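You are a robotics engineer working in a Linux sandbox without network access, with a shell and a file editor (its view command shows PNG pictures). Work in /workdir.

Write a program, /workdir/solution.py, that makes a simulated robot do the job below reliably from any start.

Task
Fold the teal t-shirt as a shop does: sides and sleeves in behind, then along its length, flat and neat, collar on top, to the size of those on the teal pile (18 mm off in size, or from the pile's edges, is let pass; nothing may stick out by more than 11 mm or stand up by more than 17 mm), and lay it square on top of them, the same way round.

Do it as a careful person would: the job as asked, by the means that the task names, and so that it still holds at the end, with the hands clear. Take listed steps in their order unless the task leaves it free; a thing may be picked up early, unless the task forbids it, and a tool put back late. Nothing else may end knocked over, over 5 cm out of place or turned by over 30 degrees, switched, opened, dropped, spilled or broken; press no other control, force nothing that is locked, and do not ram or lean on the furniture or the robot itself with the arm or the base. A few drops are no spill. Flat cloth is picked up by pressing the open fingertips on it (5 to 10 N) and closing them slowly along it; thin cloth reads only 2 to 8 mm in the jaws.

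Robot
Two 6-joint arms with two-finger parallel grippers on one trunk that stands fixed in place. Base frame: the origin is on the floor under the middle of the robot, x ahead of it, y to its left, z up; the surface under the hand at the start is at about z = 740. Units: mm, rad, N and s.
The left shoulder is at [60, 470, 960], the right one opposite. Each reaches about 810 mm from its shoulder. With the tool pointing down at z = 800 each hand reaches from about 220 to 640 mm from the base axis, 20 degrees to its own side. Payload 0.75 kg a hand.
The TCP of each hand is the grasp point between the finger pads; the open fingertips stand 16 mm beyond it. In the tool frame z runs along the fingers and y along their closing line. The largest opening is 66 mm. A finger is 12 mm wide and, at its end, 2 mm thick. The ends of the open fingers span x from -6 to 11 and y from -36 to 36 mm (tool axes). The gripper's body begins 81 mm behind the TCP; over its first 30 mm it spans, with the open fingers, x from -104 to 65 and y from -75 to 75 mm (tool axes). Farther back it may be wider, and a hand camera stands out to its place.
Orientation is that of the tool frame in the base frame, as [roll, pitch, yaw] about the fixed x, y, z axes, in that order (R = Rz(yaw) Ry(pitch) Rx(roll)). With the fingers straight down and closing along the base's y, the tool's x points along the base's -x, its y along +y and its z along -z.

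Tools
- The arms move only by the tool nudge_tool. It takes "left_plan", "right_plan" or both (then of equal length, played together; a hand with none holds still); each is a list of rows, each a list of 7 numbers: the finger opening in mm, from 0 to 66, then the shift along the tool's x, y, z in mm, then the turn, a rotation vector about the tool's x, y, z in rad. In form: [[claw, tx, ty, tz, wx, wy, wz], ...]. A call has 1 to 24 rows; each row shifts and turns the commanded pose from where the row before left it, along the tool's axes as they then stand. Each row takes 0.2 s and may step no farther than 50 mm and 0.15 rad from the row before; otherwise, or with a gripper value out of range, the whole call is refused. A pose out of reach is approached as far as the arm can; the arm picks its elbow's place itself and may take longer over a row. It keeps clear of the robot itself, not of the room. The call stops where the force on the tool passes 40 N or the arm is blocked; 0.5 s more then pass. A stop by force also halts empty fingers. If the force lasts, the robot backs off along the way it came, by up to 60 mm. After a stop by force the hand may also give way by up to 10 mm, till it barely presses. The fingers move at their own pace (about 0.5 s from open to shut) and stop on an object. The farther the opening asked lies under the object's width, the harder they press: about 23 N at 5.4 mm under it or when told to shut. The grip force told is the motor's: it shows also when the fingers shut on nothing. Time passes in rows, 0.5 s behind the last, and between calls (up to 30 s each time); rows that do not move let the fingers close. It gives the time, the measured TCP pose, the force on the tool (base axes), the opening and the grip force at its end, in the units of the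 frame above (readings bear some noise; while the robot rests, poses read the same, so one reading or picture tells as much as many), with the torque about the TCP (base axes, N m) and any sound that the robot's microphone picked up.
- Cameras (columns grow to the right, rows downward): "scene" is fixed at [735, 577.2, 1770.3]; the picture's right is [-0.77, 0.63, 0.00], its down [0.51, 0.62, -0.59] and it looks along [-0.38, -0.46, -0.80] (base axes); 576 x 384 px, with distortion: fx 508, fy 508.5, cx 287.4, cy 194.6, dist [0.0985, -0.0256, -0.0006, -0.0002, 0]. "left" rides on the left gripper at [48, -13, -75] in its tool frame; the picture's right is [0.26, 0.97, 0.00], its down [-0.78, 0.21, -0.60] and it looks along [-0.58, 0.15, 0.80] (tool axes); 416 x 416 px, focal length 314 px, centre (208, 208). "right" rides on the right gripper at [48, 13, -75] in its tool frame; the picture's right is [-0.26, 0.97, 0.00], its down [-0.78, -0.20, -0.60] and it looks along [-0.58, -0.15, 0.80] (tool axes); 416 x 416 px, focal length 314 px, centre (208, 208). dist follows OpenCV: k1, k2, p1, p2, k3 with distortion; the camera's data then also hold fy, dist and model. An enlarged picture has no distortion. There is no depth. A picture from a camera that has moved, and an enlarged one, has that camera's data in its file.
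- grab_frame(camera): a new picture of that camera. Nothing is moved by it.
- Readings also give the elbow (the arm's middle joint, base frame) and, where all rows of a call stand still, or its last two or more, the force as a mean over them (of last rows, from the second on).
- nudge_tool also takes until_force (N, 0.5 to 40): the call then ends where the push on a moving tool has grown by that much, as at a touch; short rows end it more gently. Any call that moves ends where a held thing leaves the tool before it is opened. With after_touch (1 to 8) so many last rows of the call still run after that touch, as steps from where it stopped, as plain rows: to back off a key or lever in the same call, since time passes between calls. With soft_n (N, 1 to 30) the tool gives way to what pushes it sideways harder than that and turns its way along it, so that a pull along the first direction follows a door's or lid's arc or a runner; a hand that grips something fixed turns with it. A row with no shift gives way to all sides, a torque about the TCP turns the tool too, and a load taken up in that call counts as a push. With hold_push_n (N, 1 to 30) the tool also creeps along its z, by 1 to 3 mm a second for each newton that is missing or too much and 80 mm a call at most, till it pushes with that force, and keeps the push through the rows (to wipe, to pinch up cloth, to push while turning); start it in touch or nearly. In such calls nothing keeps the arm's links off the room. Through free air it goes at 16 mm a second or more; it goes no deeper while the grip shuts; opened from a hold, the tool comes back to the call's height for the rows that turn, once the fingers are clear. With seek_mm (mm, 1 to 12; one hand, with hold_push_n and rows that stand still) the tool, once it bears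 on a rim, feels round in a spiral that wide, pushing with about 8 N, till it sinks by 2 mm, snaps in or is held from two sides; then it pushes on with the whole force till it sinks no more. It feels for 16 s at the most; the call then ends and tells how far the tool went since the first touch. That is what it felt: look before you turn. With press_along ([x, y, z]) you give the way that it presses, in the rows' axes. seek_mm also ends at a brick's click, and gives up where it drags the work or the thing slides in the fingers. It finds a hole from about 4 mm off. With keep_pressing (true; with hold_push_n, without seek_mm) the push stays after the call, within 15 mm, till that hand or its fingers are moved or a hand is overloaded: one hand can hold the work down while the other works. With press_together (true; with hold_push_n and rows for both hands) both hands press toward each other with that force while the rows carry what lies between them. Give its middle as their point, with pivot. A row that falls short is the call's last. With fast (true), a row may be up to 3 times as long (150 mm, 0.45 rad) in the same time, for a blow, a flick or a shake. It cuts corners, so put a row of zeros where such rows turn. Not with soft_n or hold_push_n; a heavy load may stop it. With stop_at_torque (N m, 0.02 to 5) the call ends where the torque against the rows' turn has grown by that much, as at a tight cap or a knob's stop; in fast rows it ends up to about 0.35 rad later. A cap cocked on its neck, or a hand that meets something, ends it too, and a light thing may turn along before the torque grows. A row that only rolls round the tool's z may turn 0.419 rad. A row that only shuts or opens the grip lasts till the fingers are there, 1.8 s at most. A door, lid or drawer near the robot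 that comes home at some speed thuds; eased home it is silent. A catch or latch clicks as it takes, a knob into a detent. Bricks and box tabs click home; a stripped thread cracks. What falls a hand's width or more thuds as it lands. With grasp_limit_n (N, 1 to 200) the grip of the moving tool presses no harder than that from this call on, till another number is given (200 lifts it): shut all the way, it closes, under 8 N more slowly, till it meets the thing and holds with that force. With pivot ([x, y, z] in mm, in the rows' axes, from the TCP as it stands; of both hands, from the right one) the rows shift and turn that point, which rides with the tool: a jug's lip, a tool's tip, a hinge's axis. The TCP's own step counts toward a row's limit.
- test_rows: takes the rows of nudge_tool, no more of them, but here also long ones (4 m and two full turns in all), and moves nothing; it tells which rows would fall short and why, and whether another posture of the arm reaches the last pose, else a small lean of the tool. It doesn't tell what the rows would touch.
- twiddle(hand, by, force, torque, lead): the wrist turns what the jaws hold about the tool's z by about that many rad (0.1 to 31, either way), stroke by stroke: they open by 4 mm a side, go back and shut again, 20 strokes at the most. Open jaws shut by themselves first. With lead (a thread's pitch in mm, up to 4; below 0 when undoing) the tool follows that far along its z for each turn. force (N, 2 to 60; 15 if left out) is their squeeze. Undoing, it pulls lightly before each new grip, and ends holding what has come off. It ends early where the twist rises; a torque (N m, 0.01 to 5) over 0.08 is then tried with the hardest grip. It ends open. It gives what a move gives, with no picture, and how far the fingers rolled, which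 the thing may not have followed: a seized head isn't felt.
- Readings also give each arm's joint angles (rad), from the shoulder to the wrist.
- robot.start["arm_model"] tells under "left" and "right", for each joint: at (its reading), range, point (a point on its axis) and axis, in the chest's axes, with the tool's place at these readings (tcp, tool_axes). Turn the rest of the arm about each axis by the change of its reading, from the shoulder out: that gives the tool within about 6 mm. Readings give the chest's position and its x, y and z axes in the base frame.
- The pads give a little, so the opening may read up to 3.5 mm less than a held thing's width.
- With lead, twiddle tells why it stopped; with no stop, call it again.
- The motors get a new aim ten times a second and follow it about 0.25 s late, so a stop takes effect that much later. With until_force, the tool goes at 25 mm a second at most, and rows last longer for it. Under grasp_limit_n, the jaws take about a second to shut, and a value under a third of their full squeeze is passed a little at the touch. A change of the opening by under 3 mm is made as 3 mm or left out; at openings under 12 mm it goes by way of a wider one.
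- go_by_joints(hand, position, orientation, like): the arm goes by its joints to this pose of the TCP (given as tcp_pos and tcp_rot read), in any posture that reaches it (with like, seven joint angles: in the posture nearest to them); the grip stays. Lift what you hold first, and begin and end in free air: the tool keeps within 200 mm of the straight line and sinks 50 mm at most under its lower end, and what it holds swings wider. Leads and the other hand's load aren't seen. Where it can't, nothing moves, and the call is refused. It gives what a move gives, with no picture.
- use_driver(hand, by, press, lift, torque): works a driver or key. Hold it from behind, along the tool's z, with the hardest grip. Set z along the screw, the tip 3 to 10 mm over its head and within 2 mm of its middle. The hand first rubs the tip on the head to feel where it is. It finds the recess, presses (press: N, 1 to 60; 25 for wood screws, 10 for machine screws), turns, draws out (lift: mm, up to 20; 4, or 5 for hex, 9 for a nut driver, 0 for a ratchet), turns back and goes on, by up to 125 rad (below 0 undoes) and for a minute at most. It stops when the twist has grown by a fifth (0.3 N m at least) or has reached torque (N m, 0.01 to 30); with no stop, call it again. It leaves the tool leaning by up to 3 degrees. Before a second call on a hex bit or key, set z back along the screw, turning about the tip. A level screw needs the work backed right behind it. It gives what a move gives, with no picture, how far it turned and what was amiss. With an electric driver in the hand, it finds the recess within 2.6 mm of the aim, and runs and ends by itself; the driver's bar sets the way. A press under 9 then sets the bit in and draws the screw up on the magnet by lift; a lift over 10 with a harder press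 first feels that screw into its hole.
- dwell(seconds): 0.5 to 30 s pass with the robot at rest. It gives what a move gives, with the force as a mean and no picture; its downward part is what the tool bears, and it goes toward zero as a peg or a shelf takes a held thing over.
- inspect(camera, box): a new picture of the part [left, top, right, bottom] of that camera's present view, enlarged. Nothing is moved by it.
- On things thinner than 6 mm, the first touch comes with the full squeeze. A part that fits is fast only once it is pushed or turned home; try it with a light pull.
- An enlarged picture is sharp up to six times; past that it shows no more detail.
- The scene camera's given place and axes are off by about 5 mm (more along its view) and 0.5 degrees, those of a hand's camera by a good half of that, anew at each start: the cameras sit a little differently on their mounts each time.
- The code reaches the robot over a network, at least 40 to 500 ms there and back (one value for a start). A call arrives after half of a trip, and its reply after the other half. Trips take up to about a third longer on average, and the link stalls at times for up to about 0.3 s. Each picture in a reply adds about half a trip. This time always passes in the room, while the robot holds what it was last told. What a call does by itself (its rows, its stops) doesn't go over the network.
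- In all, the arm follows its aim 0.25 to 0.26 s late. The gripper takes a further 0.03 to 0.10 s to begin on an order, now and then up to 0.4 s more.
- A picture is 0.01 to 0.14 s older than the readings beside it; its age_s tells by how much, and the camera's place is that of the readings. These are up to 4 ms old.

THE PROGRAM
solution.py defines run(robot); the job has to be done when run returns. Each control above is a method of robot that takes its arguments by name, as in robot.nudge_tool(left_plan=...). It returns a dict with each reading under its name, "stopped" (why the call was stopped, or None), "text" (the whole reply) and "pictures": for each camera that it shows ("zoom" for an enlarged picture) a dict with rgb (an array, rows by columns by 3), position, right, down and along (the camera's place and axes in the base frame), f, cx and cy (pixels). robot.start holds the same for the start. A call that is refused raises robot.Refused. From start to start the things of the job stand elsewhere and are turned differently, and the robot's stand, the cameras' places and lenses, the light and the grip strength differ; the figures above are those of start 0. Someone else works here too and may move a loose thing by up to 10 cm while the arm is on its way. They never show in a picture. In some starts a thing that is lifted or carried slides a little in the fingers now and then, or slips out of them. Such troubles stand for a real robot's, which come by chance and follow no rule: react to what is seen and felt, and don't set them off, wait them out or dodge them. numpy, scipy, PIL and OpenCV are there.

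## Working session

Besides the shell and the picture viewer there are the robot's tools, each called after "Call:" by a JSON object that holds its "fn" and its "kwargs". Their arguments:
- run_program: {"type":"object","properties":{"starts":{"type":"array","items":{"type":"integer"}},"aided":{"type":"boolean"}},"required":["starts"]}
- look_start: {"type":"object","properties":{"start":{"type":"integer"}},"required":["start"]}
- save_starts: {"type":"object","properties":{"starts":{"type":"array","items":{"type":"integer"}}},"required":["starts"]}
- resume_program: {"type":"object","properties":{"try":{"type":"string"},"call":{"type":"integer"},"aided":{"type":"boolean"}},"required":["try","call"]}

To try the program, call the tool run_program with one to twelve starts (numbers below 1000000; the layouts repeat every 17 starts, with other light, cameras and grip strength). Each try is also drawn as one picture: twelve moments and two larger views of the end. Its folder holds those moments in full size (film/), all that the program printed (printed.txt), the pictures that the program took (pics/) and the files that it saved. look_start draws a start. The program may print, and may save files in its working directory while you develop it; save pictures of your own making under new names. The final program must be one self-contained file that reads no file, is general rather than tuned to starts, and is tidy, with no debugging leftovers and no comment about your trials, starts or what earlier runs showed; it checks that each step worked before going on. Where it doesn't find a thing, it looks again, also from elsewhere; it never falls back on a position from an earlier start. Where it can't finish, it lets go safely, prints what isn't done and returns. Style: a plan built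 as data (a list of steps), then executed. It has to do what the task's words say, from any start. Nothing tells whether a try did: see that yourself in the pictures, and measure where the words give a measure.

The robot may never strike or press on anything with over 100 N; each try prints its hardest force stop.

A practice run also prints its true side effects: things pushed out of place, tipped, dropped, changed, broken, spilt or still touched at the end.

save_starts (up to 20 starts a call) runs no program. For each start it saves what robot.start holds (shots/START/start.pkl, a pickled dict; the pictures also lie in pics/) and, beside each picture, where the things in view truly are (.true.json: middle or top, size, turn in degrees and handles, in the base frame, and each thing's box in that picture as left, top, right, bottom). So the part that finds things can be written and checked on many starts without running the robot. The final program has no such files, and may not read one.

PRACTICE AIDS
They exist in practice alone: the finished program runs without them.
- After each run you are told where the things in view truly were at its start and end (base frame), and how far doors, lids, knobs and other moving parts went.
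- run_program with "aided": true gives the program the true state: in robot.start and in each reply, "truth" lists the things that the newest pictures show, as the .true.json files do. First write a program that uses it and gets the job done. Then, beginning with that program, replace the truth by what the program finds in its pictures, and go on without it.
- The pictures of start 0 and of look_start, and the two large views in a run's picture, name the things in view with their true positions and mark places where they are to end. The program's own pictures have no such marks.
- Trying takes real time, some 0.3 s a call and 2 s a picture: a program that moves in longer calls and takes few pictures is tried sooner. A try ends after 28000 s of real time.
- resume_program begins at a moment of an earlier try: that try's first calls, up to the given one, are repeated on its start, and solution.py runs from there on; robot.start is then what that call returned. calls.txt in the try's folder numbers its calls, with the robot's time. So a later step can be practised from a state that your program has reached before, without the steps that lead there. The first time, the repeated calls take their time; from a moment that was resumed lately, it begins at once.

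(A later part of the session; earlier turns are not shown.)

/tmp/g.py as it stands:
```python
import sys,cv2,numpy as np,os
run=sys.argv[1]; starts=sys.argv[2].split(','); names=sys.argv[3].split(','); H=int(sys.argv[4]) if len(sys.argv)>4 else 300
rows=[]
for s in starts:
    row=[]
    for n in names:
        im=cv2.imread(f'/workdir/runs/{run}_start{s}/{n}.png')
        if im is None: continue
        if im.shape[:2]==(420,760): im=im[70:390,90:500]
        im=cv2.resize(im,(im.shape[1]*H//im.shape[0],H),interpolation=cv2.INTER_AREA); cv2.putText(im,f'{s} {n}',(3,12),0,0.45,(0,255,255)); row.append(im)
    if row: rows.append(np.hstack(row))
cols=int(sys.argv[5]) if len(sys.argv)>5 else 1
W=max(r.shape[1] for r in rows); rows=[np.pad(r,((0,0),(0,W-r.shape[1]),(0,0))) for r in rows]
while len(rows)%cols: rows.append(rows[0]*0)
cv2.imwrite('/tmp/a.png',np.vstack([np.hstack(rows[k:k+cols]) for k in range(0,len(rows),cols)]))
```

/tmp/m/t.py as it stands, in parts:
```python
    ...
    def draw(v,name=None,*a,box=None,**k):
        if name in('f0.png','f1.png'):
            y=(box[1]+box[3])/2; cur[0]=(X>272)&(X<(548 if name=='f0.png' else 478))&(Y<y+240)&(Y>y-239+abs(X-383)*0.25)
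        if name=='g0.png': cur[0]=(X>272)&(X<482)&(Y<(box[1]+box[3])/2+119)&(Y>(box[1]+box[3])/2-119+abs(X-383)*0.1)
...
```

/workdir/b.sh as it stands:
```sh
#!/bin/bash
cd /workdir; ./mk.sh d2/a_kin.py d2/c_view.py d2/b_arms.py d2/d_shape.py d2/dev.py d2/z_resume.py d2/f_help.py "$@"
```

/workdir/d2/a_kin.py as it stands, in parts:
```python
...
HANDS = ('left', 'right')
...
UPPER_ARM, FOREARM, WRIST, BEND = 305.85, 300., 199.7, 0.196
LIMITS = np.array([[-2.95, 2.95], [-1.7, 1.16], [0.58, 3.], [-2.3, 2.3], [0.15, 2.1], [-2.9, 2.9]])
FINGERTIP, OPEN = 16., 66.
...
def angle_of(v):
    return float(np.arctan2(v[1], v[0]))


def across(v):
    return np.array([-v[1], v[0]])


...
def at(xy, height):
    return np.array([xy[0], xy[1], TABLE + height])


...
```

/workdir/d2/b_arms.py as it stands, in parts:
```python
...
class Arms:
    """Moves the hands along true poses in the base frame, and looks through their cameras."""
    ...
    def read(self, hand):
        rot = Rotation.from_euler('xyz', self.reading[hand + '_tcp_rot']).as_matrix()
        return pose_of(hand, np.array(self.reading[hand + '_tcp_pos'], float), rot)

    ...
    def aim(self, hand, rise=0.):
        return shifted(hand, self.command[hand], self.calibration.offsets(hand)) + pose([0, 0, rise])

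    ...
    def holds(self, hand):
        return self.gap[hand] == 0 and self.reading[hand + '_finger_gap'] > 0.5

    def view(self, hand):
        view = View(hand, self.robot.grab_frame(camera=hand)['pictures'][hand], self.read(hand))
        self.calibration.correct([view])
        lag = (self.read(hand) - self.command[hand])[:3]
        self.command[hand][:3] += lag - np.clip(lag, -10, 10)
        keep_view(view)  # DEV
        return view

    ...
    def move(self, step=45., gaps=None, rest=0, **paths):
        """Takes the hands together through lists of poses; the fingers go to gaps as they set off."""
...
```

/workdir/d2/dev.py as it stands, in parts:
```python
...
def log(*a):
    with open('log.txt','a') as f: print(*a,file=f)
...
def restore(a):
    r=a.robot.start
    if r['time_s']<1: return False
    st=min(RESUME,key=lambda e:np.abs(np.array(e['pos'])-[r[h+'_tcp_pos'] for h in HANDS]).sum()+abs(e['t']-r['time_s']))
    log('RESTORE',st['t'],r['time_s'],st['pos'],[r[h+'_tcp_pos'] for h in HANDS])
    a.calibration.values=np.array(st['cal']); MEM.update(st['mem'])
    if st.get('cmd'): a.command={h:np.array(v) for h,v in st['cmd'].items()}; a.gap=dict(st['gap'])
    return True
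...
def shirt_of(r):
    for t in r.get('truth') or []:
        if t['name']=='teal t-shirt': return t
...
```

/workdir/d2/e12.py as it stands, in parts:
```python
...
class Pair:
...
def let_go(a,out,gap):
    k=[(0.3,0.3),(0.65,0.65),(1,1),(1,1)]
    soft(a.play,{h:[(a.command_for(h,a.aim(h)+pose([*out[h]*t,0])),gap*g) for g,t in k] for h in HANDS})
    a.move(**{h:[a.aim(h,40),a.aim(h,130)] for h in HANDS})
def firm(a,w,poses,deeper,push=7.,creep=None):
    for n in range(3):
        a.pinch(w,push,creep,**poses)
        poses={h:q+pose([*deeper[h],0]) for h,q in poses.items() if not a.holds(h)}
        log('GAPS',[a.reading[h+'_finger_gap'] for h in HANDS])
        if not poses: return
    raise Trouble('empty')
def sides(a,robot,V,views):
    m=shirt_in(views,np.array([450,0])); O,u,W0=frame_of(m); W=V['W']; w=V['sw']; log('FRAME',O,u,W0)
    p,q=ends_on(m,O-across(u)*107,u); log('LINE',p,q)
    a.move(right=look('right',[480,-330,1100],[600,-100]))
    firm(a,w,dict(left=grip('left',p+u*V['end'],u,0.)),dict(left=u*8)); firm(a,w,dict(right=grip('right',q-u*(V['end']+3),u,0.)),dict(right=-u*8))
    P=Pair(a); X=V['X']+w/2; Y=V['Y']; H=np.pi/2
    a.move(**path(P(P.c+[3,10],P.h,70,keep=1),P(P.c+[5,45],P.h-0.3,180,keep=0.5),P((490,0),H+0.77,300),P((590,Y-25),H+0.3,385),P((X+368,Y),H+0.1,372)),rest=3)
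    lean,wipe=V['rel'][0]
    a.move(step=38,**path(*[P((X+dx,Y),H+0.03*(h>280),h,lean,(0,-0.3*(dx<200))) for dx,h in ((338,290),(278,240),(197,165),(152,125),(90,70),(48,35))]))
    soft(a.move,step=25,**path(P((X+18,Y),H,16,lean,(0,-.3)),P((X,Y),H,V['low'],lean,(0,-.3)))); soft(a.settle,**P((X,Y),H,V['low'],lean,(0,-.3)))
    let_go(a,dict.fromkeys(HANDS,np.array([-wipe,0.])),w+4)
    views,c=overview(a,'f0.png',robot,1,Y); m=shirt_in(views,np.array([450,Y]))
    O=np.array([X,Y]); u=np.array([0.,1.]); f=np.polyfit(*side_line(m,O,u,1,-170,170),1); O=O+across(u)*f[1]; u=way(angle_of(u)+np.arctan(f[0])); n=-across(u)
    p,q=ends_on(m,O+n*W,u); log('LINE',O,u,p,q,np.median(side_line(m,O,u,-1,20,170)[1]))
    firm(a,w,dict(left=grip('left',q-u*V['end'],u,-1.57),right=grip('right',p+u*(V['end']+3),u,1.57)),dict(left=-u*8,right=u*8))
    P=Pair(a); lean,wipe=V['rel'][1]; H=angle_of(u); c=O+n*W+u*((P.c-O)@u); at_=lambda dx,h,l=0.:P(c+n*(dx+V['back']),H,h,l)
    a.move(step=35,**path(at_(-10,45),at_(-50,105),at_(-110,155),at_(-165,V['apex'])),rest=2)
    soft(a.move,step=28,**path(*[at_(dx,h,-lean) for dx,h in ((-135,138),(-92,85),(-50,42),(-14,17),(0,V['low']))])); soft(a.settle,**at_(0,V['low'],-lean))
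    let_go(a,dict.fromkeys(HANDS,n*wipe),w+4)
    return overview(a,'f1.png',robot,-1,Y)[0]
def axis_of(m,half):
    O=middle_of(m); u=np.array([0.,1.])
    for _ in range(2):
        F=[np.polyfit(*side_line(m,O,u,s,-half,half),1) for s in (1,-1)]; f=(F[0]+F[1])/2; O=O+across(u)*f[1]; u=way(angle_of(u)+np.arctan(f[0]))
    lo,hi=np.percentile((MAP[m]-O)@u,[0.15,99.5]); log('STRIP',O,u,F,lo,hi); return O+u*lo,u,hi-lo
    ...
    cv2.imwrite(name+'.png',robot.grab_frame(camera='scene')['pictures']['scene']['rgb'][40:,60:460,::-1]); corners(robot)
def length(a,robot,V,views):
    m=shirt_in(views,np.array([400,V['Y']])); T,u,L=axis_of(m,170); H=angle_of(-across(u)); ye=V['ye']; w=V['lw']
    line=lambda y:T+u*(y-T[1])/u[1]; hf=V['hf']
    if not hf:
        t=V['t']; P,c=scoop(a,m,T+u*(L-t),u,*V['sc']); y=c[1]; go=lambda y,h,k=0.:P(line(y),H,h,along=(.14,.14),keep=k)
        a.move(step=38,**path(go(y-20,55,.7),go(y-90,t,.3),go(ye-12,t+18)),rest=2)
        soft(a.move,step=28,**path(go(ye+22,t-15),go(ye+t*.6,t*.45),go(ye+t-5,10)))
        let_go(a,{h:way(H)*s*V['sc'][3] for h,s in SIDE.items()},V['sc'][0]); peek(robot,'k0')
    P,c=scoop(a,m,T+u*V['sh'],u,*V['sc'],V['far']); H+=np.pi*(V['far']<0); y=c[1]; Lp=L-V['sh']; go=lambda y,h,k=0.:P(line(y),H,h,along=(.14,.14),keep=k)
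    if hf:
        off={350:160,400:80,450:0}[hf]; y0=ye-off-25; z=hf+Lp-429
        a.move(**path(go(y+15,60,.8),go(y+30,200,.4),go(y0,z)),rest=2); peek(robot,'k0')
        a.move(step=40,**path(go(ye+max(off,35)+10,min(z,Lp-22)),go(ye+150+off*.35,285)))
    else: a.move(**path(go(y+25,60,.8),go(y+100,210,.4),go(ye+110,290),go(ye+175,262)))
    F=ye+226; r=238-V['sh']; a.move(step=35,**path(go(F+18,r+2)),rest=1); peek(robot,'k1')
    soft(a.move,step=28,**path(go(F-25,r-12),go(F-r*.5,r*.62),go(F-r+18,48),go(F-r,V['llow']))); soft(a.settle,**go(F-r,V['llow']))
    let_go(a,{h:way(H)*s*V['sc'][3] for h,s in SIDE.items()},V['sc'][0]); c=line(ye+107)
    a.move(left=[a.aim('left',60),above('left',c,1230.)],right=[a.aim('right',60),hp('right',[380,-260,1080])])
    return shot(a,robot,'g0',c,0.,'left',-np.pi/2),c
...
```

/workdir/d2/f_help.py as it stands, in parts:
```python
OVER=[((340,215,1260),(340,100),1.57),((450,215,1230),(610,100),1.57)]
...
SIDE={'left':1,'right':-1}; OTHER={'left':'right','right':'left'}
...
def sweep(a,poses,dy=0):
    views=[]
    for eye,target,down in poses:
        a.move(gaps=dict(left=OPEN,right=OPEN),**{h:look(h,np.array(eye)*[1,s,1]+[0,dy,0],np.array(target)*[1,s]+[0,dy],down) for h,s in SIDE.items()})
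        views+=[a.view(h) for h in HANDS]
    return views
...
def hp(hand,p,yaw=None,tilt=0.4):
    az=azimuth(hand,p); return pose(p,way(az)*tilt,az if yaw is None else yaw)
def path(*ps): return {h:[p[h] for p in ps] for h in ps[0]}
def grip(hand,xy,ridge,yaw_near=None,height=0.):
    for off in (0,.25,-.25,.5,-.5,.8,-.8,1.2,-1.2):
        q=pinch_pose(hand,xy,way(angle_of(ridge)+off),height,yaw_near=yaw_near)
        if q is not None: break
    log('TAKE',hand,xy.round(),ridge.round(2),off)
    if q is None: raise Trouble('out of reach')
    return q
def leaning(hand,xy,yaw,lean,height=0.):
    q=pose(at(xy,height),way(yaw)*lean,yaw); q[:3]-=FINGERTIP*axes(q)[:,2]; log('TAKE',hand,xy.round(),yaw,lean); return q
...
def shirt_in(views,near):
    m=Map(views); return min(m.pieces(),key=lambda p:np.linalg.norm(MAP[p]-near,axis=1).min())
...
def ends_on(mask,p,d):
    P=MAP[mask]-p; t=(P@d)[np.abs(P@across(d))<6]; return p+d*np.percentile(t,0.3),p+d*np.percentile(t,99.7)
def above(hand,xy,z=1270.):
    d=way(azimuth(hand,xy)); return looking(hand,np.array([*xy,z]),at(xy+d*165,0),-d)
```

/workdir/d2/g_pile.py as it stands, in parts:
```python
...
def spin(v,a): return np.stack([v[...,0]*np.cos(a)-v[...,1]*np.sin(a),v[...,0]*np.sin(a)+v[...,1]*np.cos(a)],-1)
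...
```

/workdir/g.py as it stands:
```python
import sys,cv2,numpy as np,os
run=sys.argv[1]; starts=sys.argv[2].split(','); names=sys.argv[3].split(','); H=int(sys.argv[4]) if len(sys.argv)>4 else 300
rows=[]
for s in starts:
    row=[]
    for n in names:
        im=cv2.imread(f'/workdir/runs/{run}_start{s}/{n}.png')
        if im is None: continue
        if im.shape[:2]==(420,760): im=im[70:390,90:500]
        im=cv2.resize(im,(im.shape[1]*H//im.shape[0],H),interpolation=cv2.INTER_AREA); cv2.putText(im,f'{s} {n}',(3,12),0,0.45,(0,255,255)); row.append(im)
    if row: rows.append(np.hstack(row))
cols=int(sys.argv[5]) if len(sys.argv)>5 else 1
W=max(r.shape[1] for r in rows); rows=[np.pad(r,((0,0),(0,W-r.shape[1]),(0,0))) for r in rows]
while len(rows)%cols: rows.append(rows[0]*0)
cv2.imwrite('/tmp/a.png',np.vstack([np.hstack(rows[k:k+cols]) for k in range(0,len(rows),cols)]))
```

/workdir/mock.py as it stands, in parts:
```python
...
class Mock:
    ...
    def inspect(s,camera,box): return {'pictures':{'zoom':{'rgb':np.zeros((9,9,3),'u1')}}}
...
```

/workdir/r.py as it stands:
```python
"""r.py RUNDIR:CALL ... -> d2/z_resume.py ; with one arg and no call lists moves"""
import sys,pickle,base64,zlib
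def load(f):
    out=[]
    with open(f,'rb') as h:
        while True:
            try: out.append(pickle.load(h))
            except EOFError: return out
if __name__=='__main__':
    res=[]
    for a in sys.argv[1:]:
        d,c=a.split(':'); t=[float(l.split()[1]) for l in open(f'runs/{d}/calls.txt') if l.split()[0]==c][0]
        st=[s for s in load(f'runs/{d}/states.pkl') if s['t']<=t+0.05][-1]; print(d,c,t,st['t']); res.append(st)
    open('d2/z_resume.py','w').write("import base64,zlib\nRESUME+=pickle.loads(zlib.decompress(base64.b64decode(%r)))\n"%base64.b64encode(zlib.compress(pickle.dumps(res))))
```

View /tmp/b.png

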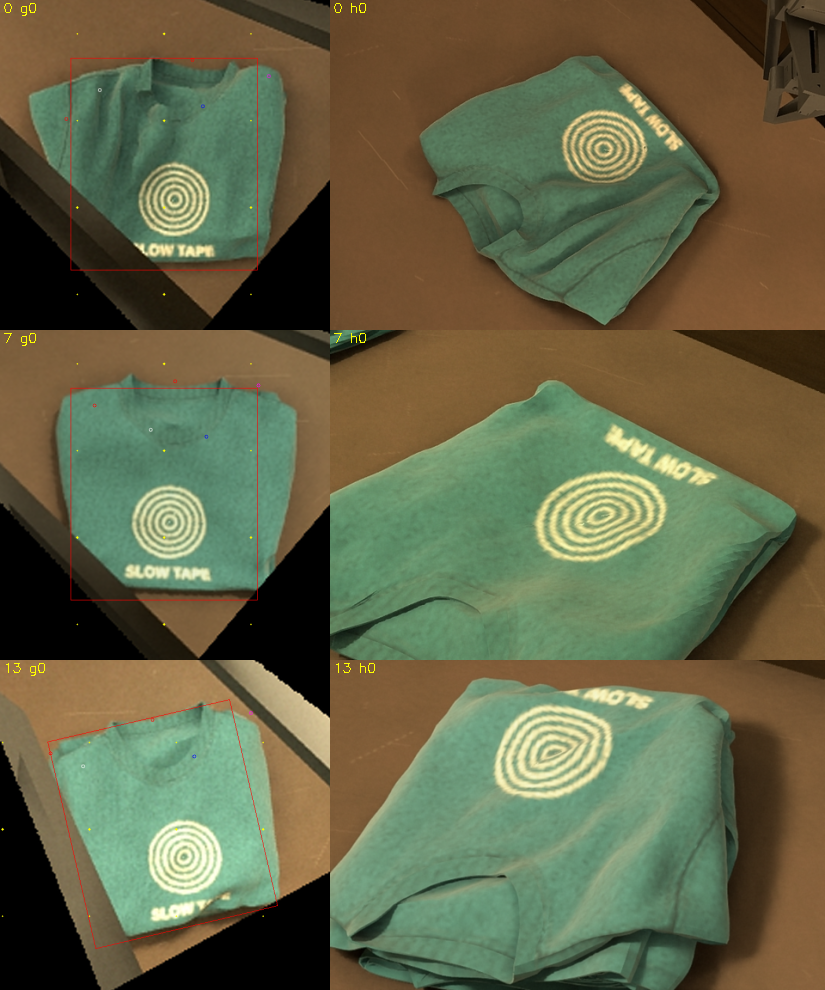

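View /tmp/a.png

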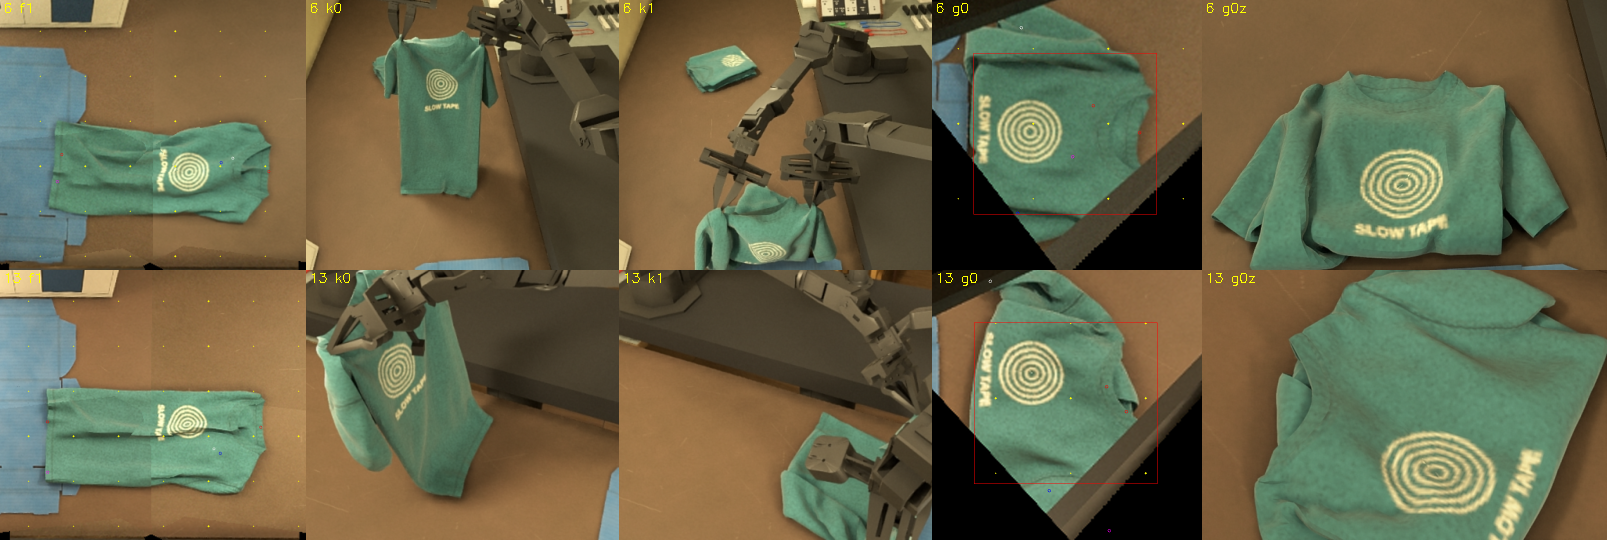

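```bash
cd /workdir; sed -i 's/\[-1.7, 1.16\], \[0.58, 3.\]/[-1.7, 1.2], [0.55, 3.]/' d2/a_kin.py
sed -i "s/return self.gap\[hand\] == 0 and self.reading\[hand + '_finger_gap'\] > 0.5/return self.gap[hand] == 0 and 0.5 < self.reading[hand + '_finger_gap'] < 20/" d2/b_arms.py
python3 - <<'E'
s=open('d2/e12.py').read()
i=s.index('def sides(');j=s.index('def axis_of(');k=s.index('def length(')
open('d2/h_steps.py','w').write(s[:i]+s[j:k])
E
for s in 0 7 13; do echo == $s; grep -B7 "STRIP" runs/014_start$s/log.txt | cut -c1-110 | grep -v view; grep -B8 -A1 "grab_frame" runs/014_start$s/calls.txt | awk '$2>185 && $2<235' | awk '{printf "%s %s %s; ",$1,$2,substr($4,1,4)}'; echo; grep -A22 STRIP runs/014_start$s/log.txt | grep -i "gap [0-9]\." | cut -c1-250 | tail -2; done
```

```text
== 0
 t 220.2   | l [ 476.  236. 1144.] [ 0.22 -0.87  1.15] err [-0. -5. -3.] F [3.6, -0.7, 2.3] gap 65.5 | r [ 474
 t 222.0   | l [ 338.  238. 1177.] [ 0.01 -0.85  1.3 ] err [-2. -3.  3.] F [2.7, -0.6, 1.1] gap 65.5 | r [ 343
  TRUTH {'centre': [436.0, 34.0, 748.0], 'corners': [[310.0, 284.0, 748.0], [329.0, -175.0, 750.0], [553.0, -1
STRIP [429.74310929  50.00486867] [-5.67206073e-04  9.99999839e-01] [array([-1.93662450e-02,  1.08427417e+02])
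82 186.0 nudg; 83 191.5 nudg; 84 192.6 nudg; 85 192.7 grab; 86 192.9 grab; 87 194.3 nudg; 88 194.4 grab; 89 194.6 grab; 90 194.8 grab; 91 200.7 nudg; 92 201.7 nudg; 93 205.3 nudg; 94 208.1 nudg; 95 211.0 nudg; 96 211.8 nudg; 97 213.4 nudg; 98 214.8 nudg; 99 220.2 nudg; 100 220.3 grab; 101 220.5 grab; 102 222.0 nudg; 103 222.1 grab; 104 222.2 grab; 105 222.4 grab; 106 226.3 nudg; 107 226.4 grab; 108 226.6 grab; 109 230.6 nudg; 
 t 268.9   | l [347.  88. 770.] [ 0.36 -0.29 -1.53] err [5. 0. 0.] F [0.9, -0.3, -0.7] gap 2.1 | r [347. -88. 766.] [0.35 0.11 1.57] err [ 5. -2. -4.] F [2.6, -0.7, 1.5] gap 3.4
 t 269.8   | l [343.  90. 768.] [ 0.36 -0.29 -1.53] err [ 6.  1. -0.] F [0.7, 0.7, 2.3] gap 2.1 | r [344. -88. 766.] [0.35 0.11 1.57] err [ 8. -5. -8.] F [4.1, 0.1, -0.5] gap 3.4
== 7
 t 238.9   | l [ 489.  240. 1143.] [ 0.22 -0.87  1.16] err [13. -1. -5.] F [3.8, -0.7, 1.9] gap 66.1 | r [ 485
 t 241.1   | l [ 352.  244. 1174.] [-0.   -0.86  1.31] err [12.  4.  1.] F [1.6, -0.7, 1.9] gap 66.1 | r [ 349
  TRUTH {'centre': [415.0, 34.0, 748.0], 'corners': [[313.0, 290.0, 747.0], [306.0, -165.0, 756.0], [509.0, -1
STRIP [409.79353842  51.64074355] [0.03579454 0.99935917] [array([8.42305244e-03, 1.05347834e+02]), array([-7.
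78 189.5 nudg; 79 193.7 nudg; 80 195.1 nudg; 81 196.1 nudg; 82 197.4 nudg; 83 199.0 nudg; 84 204.5 nudg; 85 205.7 nudg; 86 205.9 grab; 87 206.3 grab; 88 208.1 nudg; 89 208.3 grab; 90 208.6 grab; 91 208.9 grab; 92 215.0 nudg; 93 216.2 nudg; 94 223.3 nudg; 95 226.3 nudg; 96 229.4 nudg; 97 230.3 nudg; 98 231.9 nudg; 99 233.6 nudg; 
 t 289.0   | l [361.  84. 772.] [ 0.35 -0.29 -1.52] err [13.  3. -4.] F [2.2, -1.6, 1.0] gap 4.3 | r [359. -86. 769.] [0.35 0.11 1.58] err [12. -8. -8.] F [2.9, 1.2, -1.4] gap 6.4
 t 290.0   | l [352.  87. 775.] [ 0.36 -0.28 -1.51] err [17.  8. -6.] F [1.1, 2.6, 0.3] gap 4.3 | r [350. -86. 772.] [0.35 0.1  1.58] err [ 14. -15. -13.] F [1.6, -1.9, -2.5] gap 6.1
== 13
 t 223.6   | l [ 487.  297. 1143.] [ 0.21 -0.88  1.16] err [11.  2. -4.] F [2.8, -0.3, 1.1] gap 65.8 | r [ 482
 t 225.2   | l [ 351.  303. 1175.] [ 0.   -0.87  1.31] err [11.  7.  2.] F [1.6, -0.1, 1.1] gap 65.8 | r [ 350
  TRUTH {'centre': [397.0, 95.0, 748.0], 'corners': [[286.0, 347.0, 749.0], [285.0, -104.0, 748.0], [500.0, -1
STRIP [398.3667549  110.73324113] [-0.00312342  0.99999512] [array([7.43137870e-03, 1.07510106e+02]), array([-
81 185.7 nudg; 82 187.1 nudg; 83 192.4 nudg; 84 193.2 nudg; 85 193.3 grab; 86 193.4 grab; 87 194.9 nudg; 88 194.9 grab; 89 195.1 grab; 90 195.2 grab; 91 200.9 nudg; 92 201.8 nudg; 93 209.2 nudg; 94 212.0 nudg; 95 215.1 nudg; 96 215.8 nudg; 97 217.0 nudg; 98 218.4 nudg; 99 223.6 nudg; 100 223.7 grab; 101 223.7 grab; 102 225.2 nudg; 103 225.2 grab; 104 225.3 grab; 105 225.4 grab; 106 229.5 nudg; 107 229.5 grab; 108 229.6 grab; 
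```

```bash
cd /workdir; python3 r.py 014_start0:102 014_start13:102
cat >> d2/h_steps.py <<'E'
def zoom(robot,name,p,half=(85,70),truth=True):
    c=robot.start['pictures']['scene'] if 'scene' in robot.start.get('pictures',{}) else dict(position=np.array([735,577.2,1770.3]),right=np.array([-.77,.63,0]),down=np.array([.51,.62,-.59]),along=np.array([-.38,-.46,-.8]),f=508,cx=287,cy=194)
    d=np.asarray(p,float)-c['position']; x,y=np.array([d@c['right'],d@c['down']])/(d@c['along'])*c['f']+[c['cx'],c['cy']]
    x,y=np.clip(x,half[0],575-half[0]),np.clip(y,half[1],383-half[1]); r=robot.inspect(camera='scene',box=[int(x-half[0]),int(y-half[1]),int(x+half[0]),int(y+half[1])])
    cv2.imwrite(name+'.png',r['pictures']['zoom']['rgb'][...,::-1]); t=shirt_of(r)
    if t: log('  TRUTH',name,t['own_corners'],t['neck'],t['top_z'])
def top_shot(a,robot,name,c,top,ang,hand='left'):
    o=OTHER[hand]; a.move(**{hand:[a.aim(hand,60),above(hand,c,1230.)],o:[a.aim(o,60),hp(o,[380,SIDE[o]*300,1080])]})
    v=a.view(hand); draw([v],name+'.png',top+16,zoom=3,box=np.array([*(c-180),*(c+180)]),polys=[[c+spin(np.array(k)*[122,107.5],ang) for k in ((1,1),(1,-1),(-1,-1),(-1,1))]])
    zoom(robot,name+'z',at(c,top+20),(70,58)); return v
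E
cat > d2/x.py <<'E'
def run(robot):
    a=Arms(robot); restore(a); views=[a.view(h) for h in HANDS]+sweep(a,OVER[1:],50)
    m=shirt_in(views,np.array([400,50])); T,u,L=axis_of(m,170); n=-across(u); H=angle_of(n); w=60.
    near,far=ends_on(m,T+u*240,n); log(near,far)
    firm(a,w,dict(left=grip('left',far-n*30,n,-3.14),right=leaning('right',near+n*30,angle_of(n),.3)),dict(left=-n*5,right=n*5),10.)
    P=Pair(a); go=lambda y,h:P(P.c+u*y,P.h,h,keep=1.)
    for k,(y,h) in enumerate(((-20,100),(-60,180),(-100,262))):
        a.move(step=35,rest=2,**go(y,h)); zoom(robot,f'k{k}',at(P.c+u*y,h/2),(95,80))
    a.move(step=30,**path(go(-70,215),go(0,140),go(65,72),go(110,36),go(135,20)))
    let_go(a,dict.fromkeys(HANDS,u*14),w); top_shot(a,robot,'g0',P.c+u*40,0,-np.pi/2)
E
./b.sh d2/g_pile.py d2/h_steps.py d2/x.py; cat mk.sh; python3 -c "import solution"
```

```text
014_start0 102 222.0 222.0
014_start13 102 225.2 225.2
#!/bin/bash
cd /workdir; cat "$@" > solution.py; python3 -m py_compile solution.py && date
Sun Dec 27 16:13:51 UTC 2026
```

Call:
{"fn": "resume_program", "kwargs": {"try": "014_start0", "call": 102, "aided": true}}

```text
start 0: the program crashed; ended at 246 s after 13 calls; force stops 0; side effects: merch tee is still touched; picture: runs/016_start0/film.png
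truly, at the start (base frame, mm): teal t-shirt middle [481.0, 137.0, 766.0], its own corners (two of the hem, then the upper outer ends) [[422.0, 136.0, 746.0], [464.0, 170.0, 742.0], [478.0, 102.0, 741.0], [534.0, 273.0, 747.0]], the middle of its top edge [533.0, 158.0, 742.0], 20% lying open; blue card box right side middle [433.0, 361.0, 741.0], turned to 0.0 degrees (shut 90.0, open 0.0); blue card box right front ear middle [331.0, 361.0, 741.0], turned to -0.0 degrees (shut 90.0, open 0.0); blue card box right back ear middle [532.0, 361.0, 741.0], turned to 0.0 degrees (shut 90.0, open 0.0); blue card box middle [433.0, 480.0, 741.0], turned -90.0 degrees; blue card box front wall middle [334.0, 480.0, 741.0], turned to -0.0 degrees (shut 90.0, open 0.0); blue card box wall top middle [308.0, 480.0, 741.0], turned to -0.0 degrees (shut 90.0, open 0.0); blue card box inner wall middle [283.0, 480.0, 741.0], turned to 0.0 degrees (shut 90.0, open 0.0); blue card box back wall middle [532.0, 480.0, 741.0], turned to -0.0 degrees (shut 90.0, open 0.0); blue card box right lid wing middle [629.0, 371.0, 741.0], turned to 0.0 degrees (shut 90.0, open 0.0); blue card box left side middle [433.0, 599.0, 741.0], turned to 0.0 degrees (shut 90.0, open 0.0); blue card box lid middle [626.0, 480.0, 741.0], turned to 0.0 degrees (shut 90.0, open 0.0); blue card box left front ear middle [331.0, 599.0, 741.0], turned to -0.0 degrees (shut 90.0, open 0.0); blue card box left back ear middle [532.0, 599.0, 741.0], turned to 0.0 degrees (shut 90.0, open 0.0)
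truly, at the end (base frame, mm): teal t-shirt middle [443.0, -43.0, 878.0], its own corners (two of the hem, then the upper outer ends) [[547.0, -30.0, 742.0], [344.0, -32.0, 753.0], [407.0, -9.0, 813.0], [485.0, -39.0, 824.0]], the middle of its top edge [449.0, -68.0, 761.0], 13% lying open
truly, parts that move: blue card box right side turns from 90 (shut) to 0 (open) degrees: 0 at the start, 0 to 0 on the way, -0 at the end; blue card box right front ear turns from 90 (shut) to 0 (open) degrees: -0 at the start, -0 to -0 on the way, -0 at the end; blue card box right back ear turns from 90 (shut) to 0 (open) degrees: 0 at the start, 0 to 0 on the way, 0 at the end; blue card box front wall turns from 90 (shut) to 0 (open) degrees: -0 at the start, -0 to -0 on the way, -0 at the end; blue card box wall top turns from 90 (shut) to 0 (open) degrees: -0 at the start, -0 to -0 on the way, 0 at the end; blue card box inner wall turns from 90 (shut) to 0 (open) degrees: 0 at the start, 0 to 0 on the way, 0 at the end; blue card box back wall turns from 90 (shut) to 0 (open) degrees: -0 at the start, -0 to -0 on the way, -0 at the end; blue card box right lid wing turns from 90 (shut) to 0 (open) degrees: 0 at the start, 0 to 0 on the way, 0 at the end
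Traceback (most recent call last):
  File "solution.py", line 738, in run
    a.move(step=35,rest=2,**go(y,h)); zoom(robot,f'k{k}',at(P.c+u*y,h/2),(95,80))
    ~~~~~~^^^^^^^^^^^^^^^^^^^^^^^^^^
  File "solution.py", line 442, in move
    self.play({h: track[1:] + track[-1:] * rest for h, track in tracks.items()})
    ~~~~~~~~~^^^^^^^^^^^^^^^^^^^^^^^^^^^^^^^^^^^^^^^^^^^^^^^^^^^^^^^^^^^^^^^^^^^
  File "solution.py", line 426, in play
    raise Trouble(self.reading['stopped'] or 'a hand fell short of its aim')
<run_path>.Trouble: stopped in row 5 (left hand): the arm was blocked; the commanded pose is now the measured one
```

```bash
cd /workdir; ls runs | tail -2
```

```text
015_start9
016_start0
```

```bash
cd /workdir; cut -c1-260 runs/016_start0/log.txt | tail -22; python3 g.py 016 0 k0,k1 420; ls runs/016_start0 runs/016_start0/film
```

```text
  view 0 left
  view 1 right
 t 223.7   | l [ 470.  237. 1147.] [ 0.22 -0.87  1.17] err [-6. -4. -1.] F [-2.9, 0.0, -1.2] gap 65.5 | r [ 469. -138. 1147.] [ 0.22  0.88 -1.18] err [-7.  2. -1.] F [-2.6, -1.7, -1.7] gap 65.5
  view 2 left
  view 3 right
STRIP [429.8137743   50.18180467] [-1.31357100e-04  9.99999991e-01] [array([-1.90846372e-02,  1.08566732e+02]), array([ 1.90830808e-02, -1.08566903e+02])] -246.17497108528283 237.82088659636483
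[321.99972117  43.99267139] [536.00027706  44.02078188]
TAKE left [506.  44.] [1. 0.] 0
TAKE right [352.  44.] 0.00013135710027139516 0.3
 t 229.7   | l [491. 111. 936.] [ 0.21 -0.28 -1.7 ] err [-3.  1. -0.] F [-3.2, 2.3, -0.6] gap 59.5 | r [388. -18. 936.] [ 0.28  0.29 -0.4 ] err [-2. -0. -0.] F [-2.0, -2.9, -1.2] gap 59.5
 t 233.3   | l [502.  40. 774.] [ 0.2   0.   -3.14] err [-1. -4.  2.] F [0.4, -1.0, 0.7] gap 59.5 | r [351.  50. 778.] [ 0.31  0.01 -0.01] err [3. 6. 6.] F [1.2, 0.5, 0.8] gap 59.5
 t 240.7   | l [510.  39. 761.] [ 0.23 -0.01 -3.15] err [ 6. -9.  5.] F [-2.0, 1.1, 11.5] gap 8.1 | r [352.  50. 763.] [0.33 0.03 0.  ] err [ 8. 12. 11.] F [1.4, 1.9, 11.4] gap 6.8
   pinch miss [ 7.11 -5.06  5.76  0.03 -0.01 -0.  ]
   pinch miss [4.75 6.2  7.46 0.03 0.03 0.  ]
GAPS [8.1, 6.8]
PAIR [435.36945097  44.70411158] 156.8198899371094 -0.0757617386235121
 t 242.5   | l [511.  21. 829.] [ 0.27 -0.04 -3.14] err [  0.   1. -27.] F [5.3, -3.9, -0.3] gap 7.8 | r [347.  36. 837.] [0.33 0.01 0.  ] err [ -4.   5. -19.] F [2.4, 4.4, -1.4] gap 6.5
  TRUTH k0 [[511.0, 232.0, 742.0], [359.0, 228.0, 743.0], [476.0, -59.0, 741.0], [431.0, -68.0, 745.0]] [425.0, -157.0, 742.0] 842.0
 t 244.3   | l [513. -15. 910.] [ 0.42 -0.2  -3.14] err [  4.   3. -25.] F [1.8, -2.2, -0.2] gap 7.8 | r [340.   0. 913.] [0.32 0.01 0.03] err [-11.  10. -22.] F [-0.8, 6.9, -2.6] gap 6.5
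  TRUTH k1 [[514.0, 124.0, 742.0], [365.0, 127.0, 741.0], [424.0, 33.0, 741.0], [464.0, -4.0, 753.0]] [434.0, -123.0, 742.0] 917.0
 t 246.0 stopped in row 5 (left hand): the arm was blocked; the commanded pose is now the measured one  | l [519. -44. 989.] [ 0.58 -0.38 -3.14] err [ 12.  11. -25.] F [2.7, -3.5, 0.6] gap 7.3 | r [344. -40. 995.] [0.33 0.01 0.02] err [ -7.   9. -23.] F [1.2, 
   TEXT time_s: 246.0 / left_tcp_pos: [527.2, -40.9, 991.3] / left_tcp_rot: [2.607, -0.478, 0.234] / left_ft_force: [2.7, -3.5, 0.6] / left_mean force: [-3.38, -0.38, 0.85] / left_wrist_torque: [0.12, 0.03, -0.01] / left_finger_gap: 7.3 / left_gripper_force: 1
runs/016_start0:
calls.txt
film
film.png
k0.png
k1.png
log.txt
pics
printed.txt
solution.py
states.pkl
views.pkl

runs/016_start0/film:
00_0s.png
01_19s.png
02_31s.png
03_51s.png
04_72s.png
05_84s.png
06_113s.png
07_129s.png
08_159s.png
09_191s.png
10_213s.png
11_246s.png
```

View /tmp/a.png

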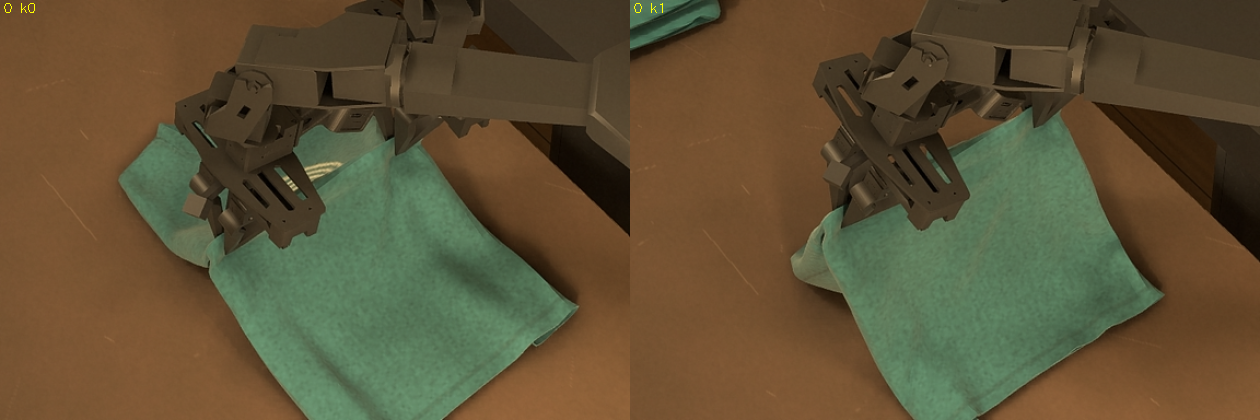

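```bash
cd /workdir; python3 - <<'E'
import re
prev=0
for l in open('runs/014_start13/log.txt'):
    if l.startswith(' t '):
        t=float(l.split()[1]); hs=re.findall(r'\| ([lr]) \[([^\]]*)\].*?gap ([\d.]+)',l)
        print(f"{t:.0f}(+{t-prev:.1f})"+''.join(f" {h}{','.join(x.rstrip('.') for x in p.split())}g{float(g):.0f}" for h,p,g in hs),end='; '); prev=t
    elif l[:4] in('TAKE','PUSH','LINE','STRI','FRAM','HEM '): print('\n'+l[:10],end=' ')
E
grep -h "TEXT" runs/016_start0/log.txt | cut -c1-700; tail -3 runs/016_start0/log.txt | cut -c200-500; python3 - <<'E'
import json
d=json.load(open('/workdir/shots/0/pics/'+[f for f in __import__('os').listdir('/workdir/shots/0/pics') if f.endswith('scene.true.json')][0]))
print([t for t in (d if isinstance(d,list) else d.get('things',d)) if 'teal' in str(t.get('name'))])
E
grep -h SLAB runs/014_start13/log.txt | head -2; grep TRUTH runs/014_start13/log.txt | tail -3
```

```text
5(+5.0) l330,243,1164g66 r330,-244,1163g66; 10(+5.2) l354,291,1066g66 r354,-290,1065g66; 12(+1.6) l459,267,962g66 r458,-265,964g66; 14(+2.5) l355,527,1106g66 r354,-528,1106g66; 18(+3.8) l412,501,1156g66 r411,-501,1156g66; 20(+1.8) l356,308,1166g66 r356,-310,1167g66; 21(+1.4) l338,194,1172g66 r337,-196,1173g66; 23(+1.6) l473,191,1146g66 r472,-192,1146g66; 30(+7.1) l380,199,941g66 r387,-276,1032g66; 
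TAKE left  36(+5.7) l425,150,806g44; 36(+0.8) l426,149,776g44; 44(+7.5) l422,145,758g4; 50(+5.5) l323,-111,1350g3; 55(+5.5) l374,186,1134g3 r382,-219,1010g66; 57(+2.2) l400,387,964g3 r363,-103,996g66; 
TAKE right 63(+5.7) r346,-41,808g44; 64(+0.8) r346,-40,778g44; 67(+3.0) r343,-37,759g2; 72(+5.4) l557,355,899g3 r558,-129,900g2; 73(+0.8) l584,354,869g3 r586,-128,871g2; 78(+5.6) r360,-81,1044g66; 
TAKE right 83(+4.7) r365,22,779g44; 90(+6.8) r366,22,759g3; 94(+4.3) l254,231,1217g3 r251,-233,1214g3; 98(+3.8) l621,225,780g3 r621,-226,778g3; 104(+6.4) l622,225,780g44 r623,-226,775g44; 106(+1.2) l622,226,887g44 r622,-227,887g44; 111(+5.1) l483,195,1143g66 r481,-196,1141g66; 113(+1.8) l344,194,1173g66 r344,-195,1172g66; 
HEM {'left 
TAKE left  
TAKE right 119(+6.1) l310,163,849g32 r303,-156,846g32; 120(+1.4) l313,158,779g32 r305,-150,776g32; 127(+7.0) l308,156,757g3 r301,-148,759g2; 132(+5.4) l712,165,1217g3 r712,-165,1214g2; 137(+4.8) l270,174,795g2 r269,-147,795g2; 138(+1.0) l258,174,760g2 r257,-148,760g2; 140(+1.3) l256,173,759g15 r257,-147,760g15; 141(+1.2) l251,179,875g46 r252,-151,874g46; 146(+5.4) l349,193,1175g66 r351,-194,1174g66; 148(+1.8) l484,191,1150g66 r486,-192,1148g66; 
FRAME [238 
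LINE [230. 150(+2.0) r516,-280,1034g66; 
TAKE left  153(+3.4) l262,-96,779g38; 160(+7.0) l252,-99,756g5; 
TAKE right 165(+4.4) r664,-104,768g38; 172(+7.2) r660,-97,760g4; 177(+5.4) l690,316,1123g4 r691,-114,1107g3; 178(+0.8) l690,316,1123g4 r691,-114,1107g3; 182(+4.2) l378,315,788g4 r378,-102,775g3; 184(+1.2) l331,314,765g4 r339,-102,762g3; 184(+0.7) l314,315,765g4 r318,-99,762g3; 186(+1.4) l278,315,764g42 r283,-99,763g42; 187(+1.4) l272,319,890g42 r272,-101,880g42; 192(+5.3) l346,299,1159g66 r349,-88,1145g66; 193(+0.8) l349,298,1170g66 r353,-87,1156g66; 195(+1.7) l485,296,1144g66 r483,-90,1146g66; 
LINE [289. 
TAKE left  
TAKE right 201(+6.0) l511,335,831g38 r520,-92,832g38; 202(+0.9) l516,334,776g38 r522,-91,777g38; 209(+7.4) l506,333,762g4 r511,-89,759g4; 212(+2.8) l359,333,916g4 r361,-95,905g4; 215(+3.1) l505,330,768g4 r505,-92,764g4; 216(+0.7) l499,332,762g4 r501,-94,760g4; 217(+1.2) l504,332,766g41 r503,-92,765g42; 218(+1.4) l505,336,879g42 r503,-93,880g42; 224(+5.2) l487,297,1143g66 r482,-81,1138g66; 225(+1.6) l351,303,1175g66 r350,-85,1171g66; 
STRIP [398 230(+4.3) r489,-577,1189g66; 
PUSH [ 4.5 235(+5.6) r461,-682,1005g66; 239(+3.6) r452,-724,781g66; 240(+0.8) r452,-724,765g66; 243(+3.4) r467,-398,766g66; 244(+0.7) r465,-391,766g66; 245(+1.4) r466,-422,887g66; 250(+5.4) r440,-317,1094g66; 253(+2.5) r430,-271,1180g66; 
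PUSH [ 4.0 256(+2.9) r348,-211,1028g66; 
TAKE left  261(+5.4) l432,179,954g34; 265(+3.6) l484,110,780g34; 267(+2.3) l478,107,759g3; 
TAKE right 
TAKE right 271(+4.2) r317,103,771g34; 278(+6.9) r321,110,762g3; 281(+2.8) l483,-19,993g3 r323,-52,1008g3; 285(+4.4) l536,-159,1028g2 r576,-325,1042g3; 289(+3.8) l299,-219,812g2 r326,-383,818g3; 290(+0.8) l288,-221,807g2 r323,-384,819g3; 292(+1.5) l262,-225,799g38 r300,-389,820g38; 293(+1.4) l260,-228,922g38 r298,-391,946g38; 298(+5.4) l342,64,1027g38 r416,-324,1121g38; 302(+3.6) l386,198,1047g38 r442,-270,1180g38; 
PUSH [ 4.0 306(+4.6) r362,-138,780g38; 307(+0.8) r362,-141,764g38; 313(+5.3) r489,-435,760g38; 314(+0.9) r492,-447,759g38; 314(+0.8) r490,-452,759g38; 316(+1.4) r507,-428,884g38; 319(+3.3) r489,-577,1173g66; 
PUSH [ 426 325(+5.8) r371,-530,1049g66; 330(+5.3) r268,-486,857g66; 331(+0.8) r270,-486,853g66; 332(+0.8) r270,-486,853g66; 332(+0.7) r270,-486,853g66; 334(+1.6) r312,-558,848g66; 335(+0.8) r316,-566,829g66; 336(+0.7) r308,-563,831g66; 341(+5.5) r404,-574,984g66; 346(+5.4) r507,-584,1144g66; 
PUSH [ 4.3 352(+5.7) r389,-567,1033g66; 358(+5.4) r269,-556,922g66; 358(+1.0) r271,-557,872g66; 359(+0.8) r271,-557,872g66; 360(+0.7) r271,-557,872g66;    TEXT time_s: 246.0 / left_tcp_pos: [527.2, -40.9, 991.3] / left_tcp_rot: [2.607, -0.478, 0.234] / left_ft_force: [2.7, -3.5, 0.6] / left_mean force: [-3.38, -0.38, 0.85] / left_wrist_torque: [0.12, 0.03, -0.01] / left_finger_gap: 7.3 / left_gripper_force: 11.5 / left_joint angles: [0.866, 0.867, 0.0, 0.583, -0.145, 1.002, -2.142] / left_elbow: [233.1, 266.1, 1108.0] / right_tcp_pos: [346.6, -30.3, 994.0] / right_tcp_rot: [3.086, 0.334, 3.136] / 

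44. -40. 995.] [0.33 0.01 0.02] err [ -7.   9. -23.] F [1.2, -1.4, 0.6] gap 6.5
, 0.03, -0.01] / left_finger_gap: 7.3 / left_gripper_force: 11.5 / left_joint angles: [0.866, 0.867, 0.0, 0.583, -0.145, 1.002, -2.142] / left_elbow: [233.1, 266.1, 1108.0] / right_tcp_pos: [346.6, -30.3, 994.0] / right_tcp_rot: [3.086, 0.334, 3.136] / 
[{'name': 'teal t-shirt', 'centre': [481.0, 137.0, 766.0], 'corners': [[354.0, 152.0, 745.0], [438.0, 10.0, 769.0], [601.0, 127.0, 743.0], [524.0, 280.0, 748.0]], 'top_z': 820.0, 'own_corners': [[422.0, 136.0, 746.0], [464.0, 170.0, 742.0], [478.0, 102.0, 741.0], [534.0, 273.0, 747.0]], 'lies_open': 0.2, 'neck': [533.0, 158.0, 742.0], 'box': [203, 231, 299, 346]}]
  SLAB {'centre': [456.0, -570.0, 771.0], 'size': [215.0, 244.0, 21.0], 'yaw': -110.0, 'tilt': 0, 'foot_top_z': [761.0, 781.0]}
  SLAB {'centre': [466.0, -568.0, 750.0], 'size': [215.0, 244.0, 21.0], 'yaw': -112.0, 'tilt': 0, 'foot_top_z': [738.0, 762.0]}
  TRUTH {'centre': [423.0, 97.0, 745.0], 'corners': [[274.0, 343.0, 752.0], [282.0, -100.0, 748.0], [674.0, -8.0, 743.0], [562.0, 354.0, 745.0]], 'top_z': 766.0, 'own_corners': [[555.0, 357.0, 751.0], [336.0, 345.0, 745.0], [426.0, -32.0, 742.0], [667.0, -15.0, 744.0]], 'lies_open': 0.79, 'neck': [404.0, -123.0, 742.0]}
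  TRUTH {'centre': [397.0, 95.0, 748.0], 'corners': [[286.0, 347.0, 749.0], [285.0, -104.0, 748.0], [500.0, -104.0, 753.0], [509.0, 348.0, 748.0]], 'top_z': 769.0, 'own_corners': [[469.0, 350.0, 745.0], [350.0, 345.0, 745.0], [429.0, -31.0, 741.0], [439.0, -21.0, 741.0]], 'lies_open': 0.56, 'neck': [406.0, -126.0, 742.0]}
  TRUTH {'centre': [409.0, -286.0, 791.0], 'corners': [[280.0, -217.0, 796.0], [312.0, -414.0, 789.0], [534.0, -386.0, 758.0], [488.0, -145.0, 762.0]], 'top_z': 818.0, 'own_corners': [[487.0, -155.0, 756.0], [534.0, -386.0, 758.0], [484.0, -321.0, 792.0], [473.0, -193.0, 793.0]], 'lies_open': 0.33, 'neck': [526.0, -273.0, 787.0]}
```

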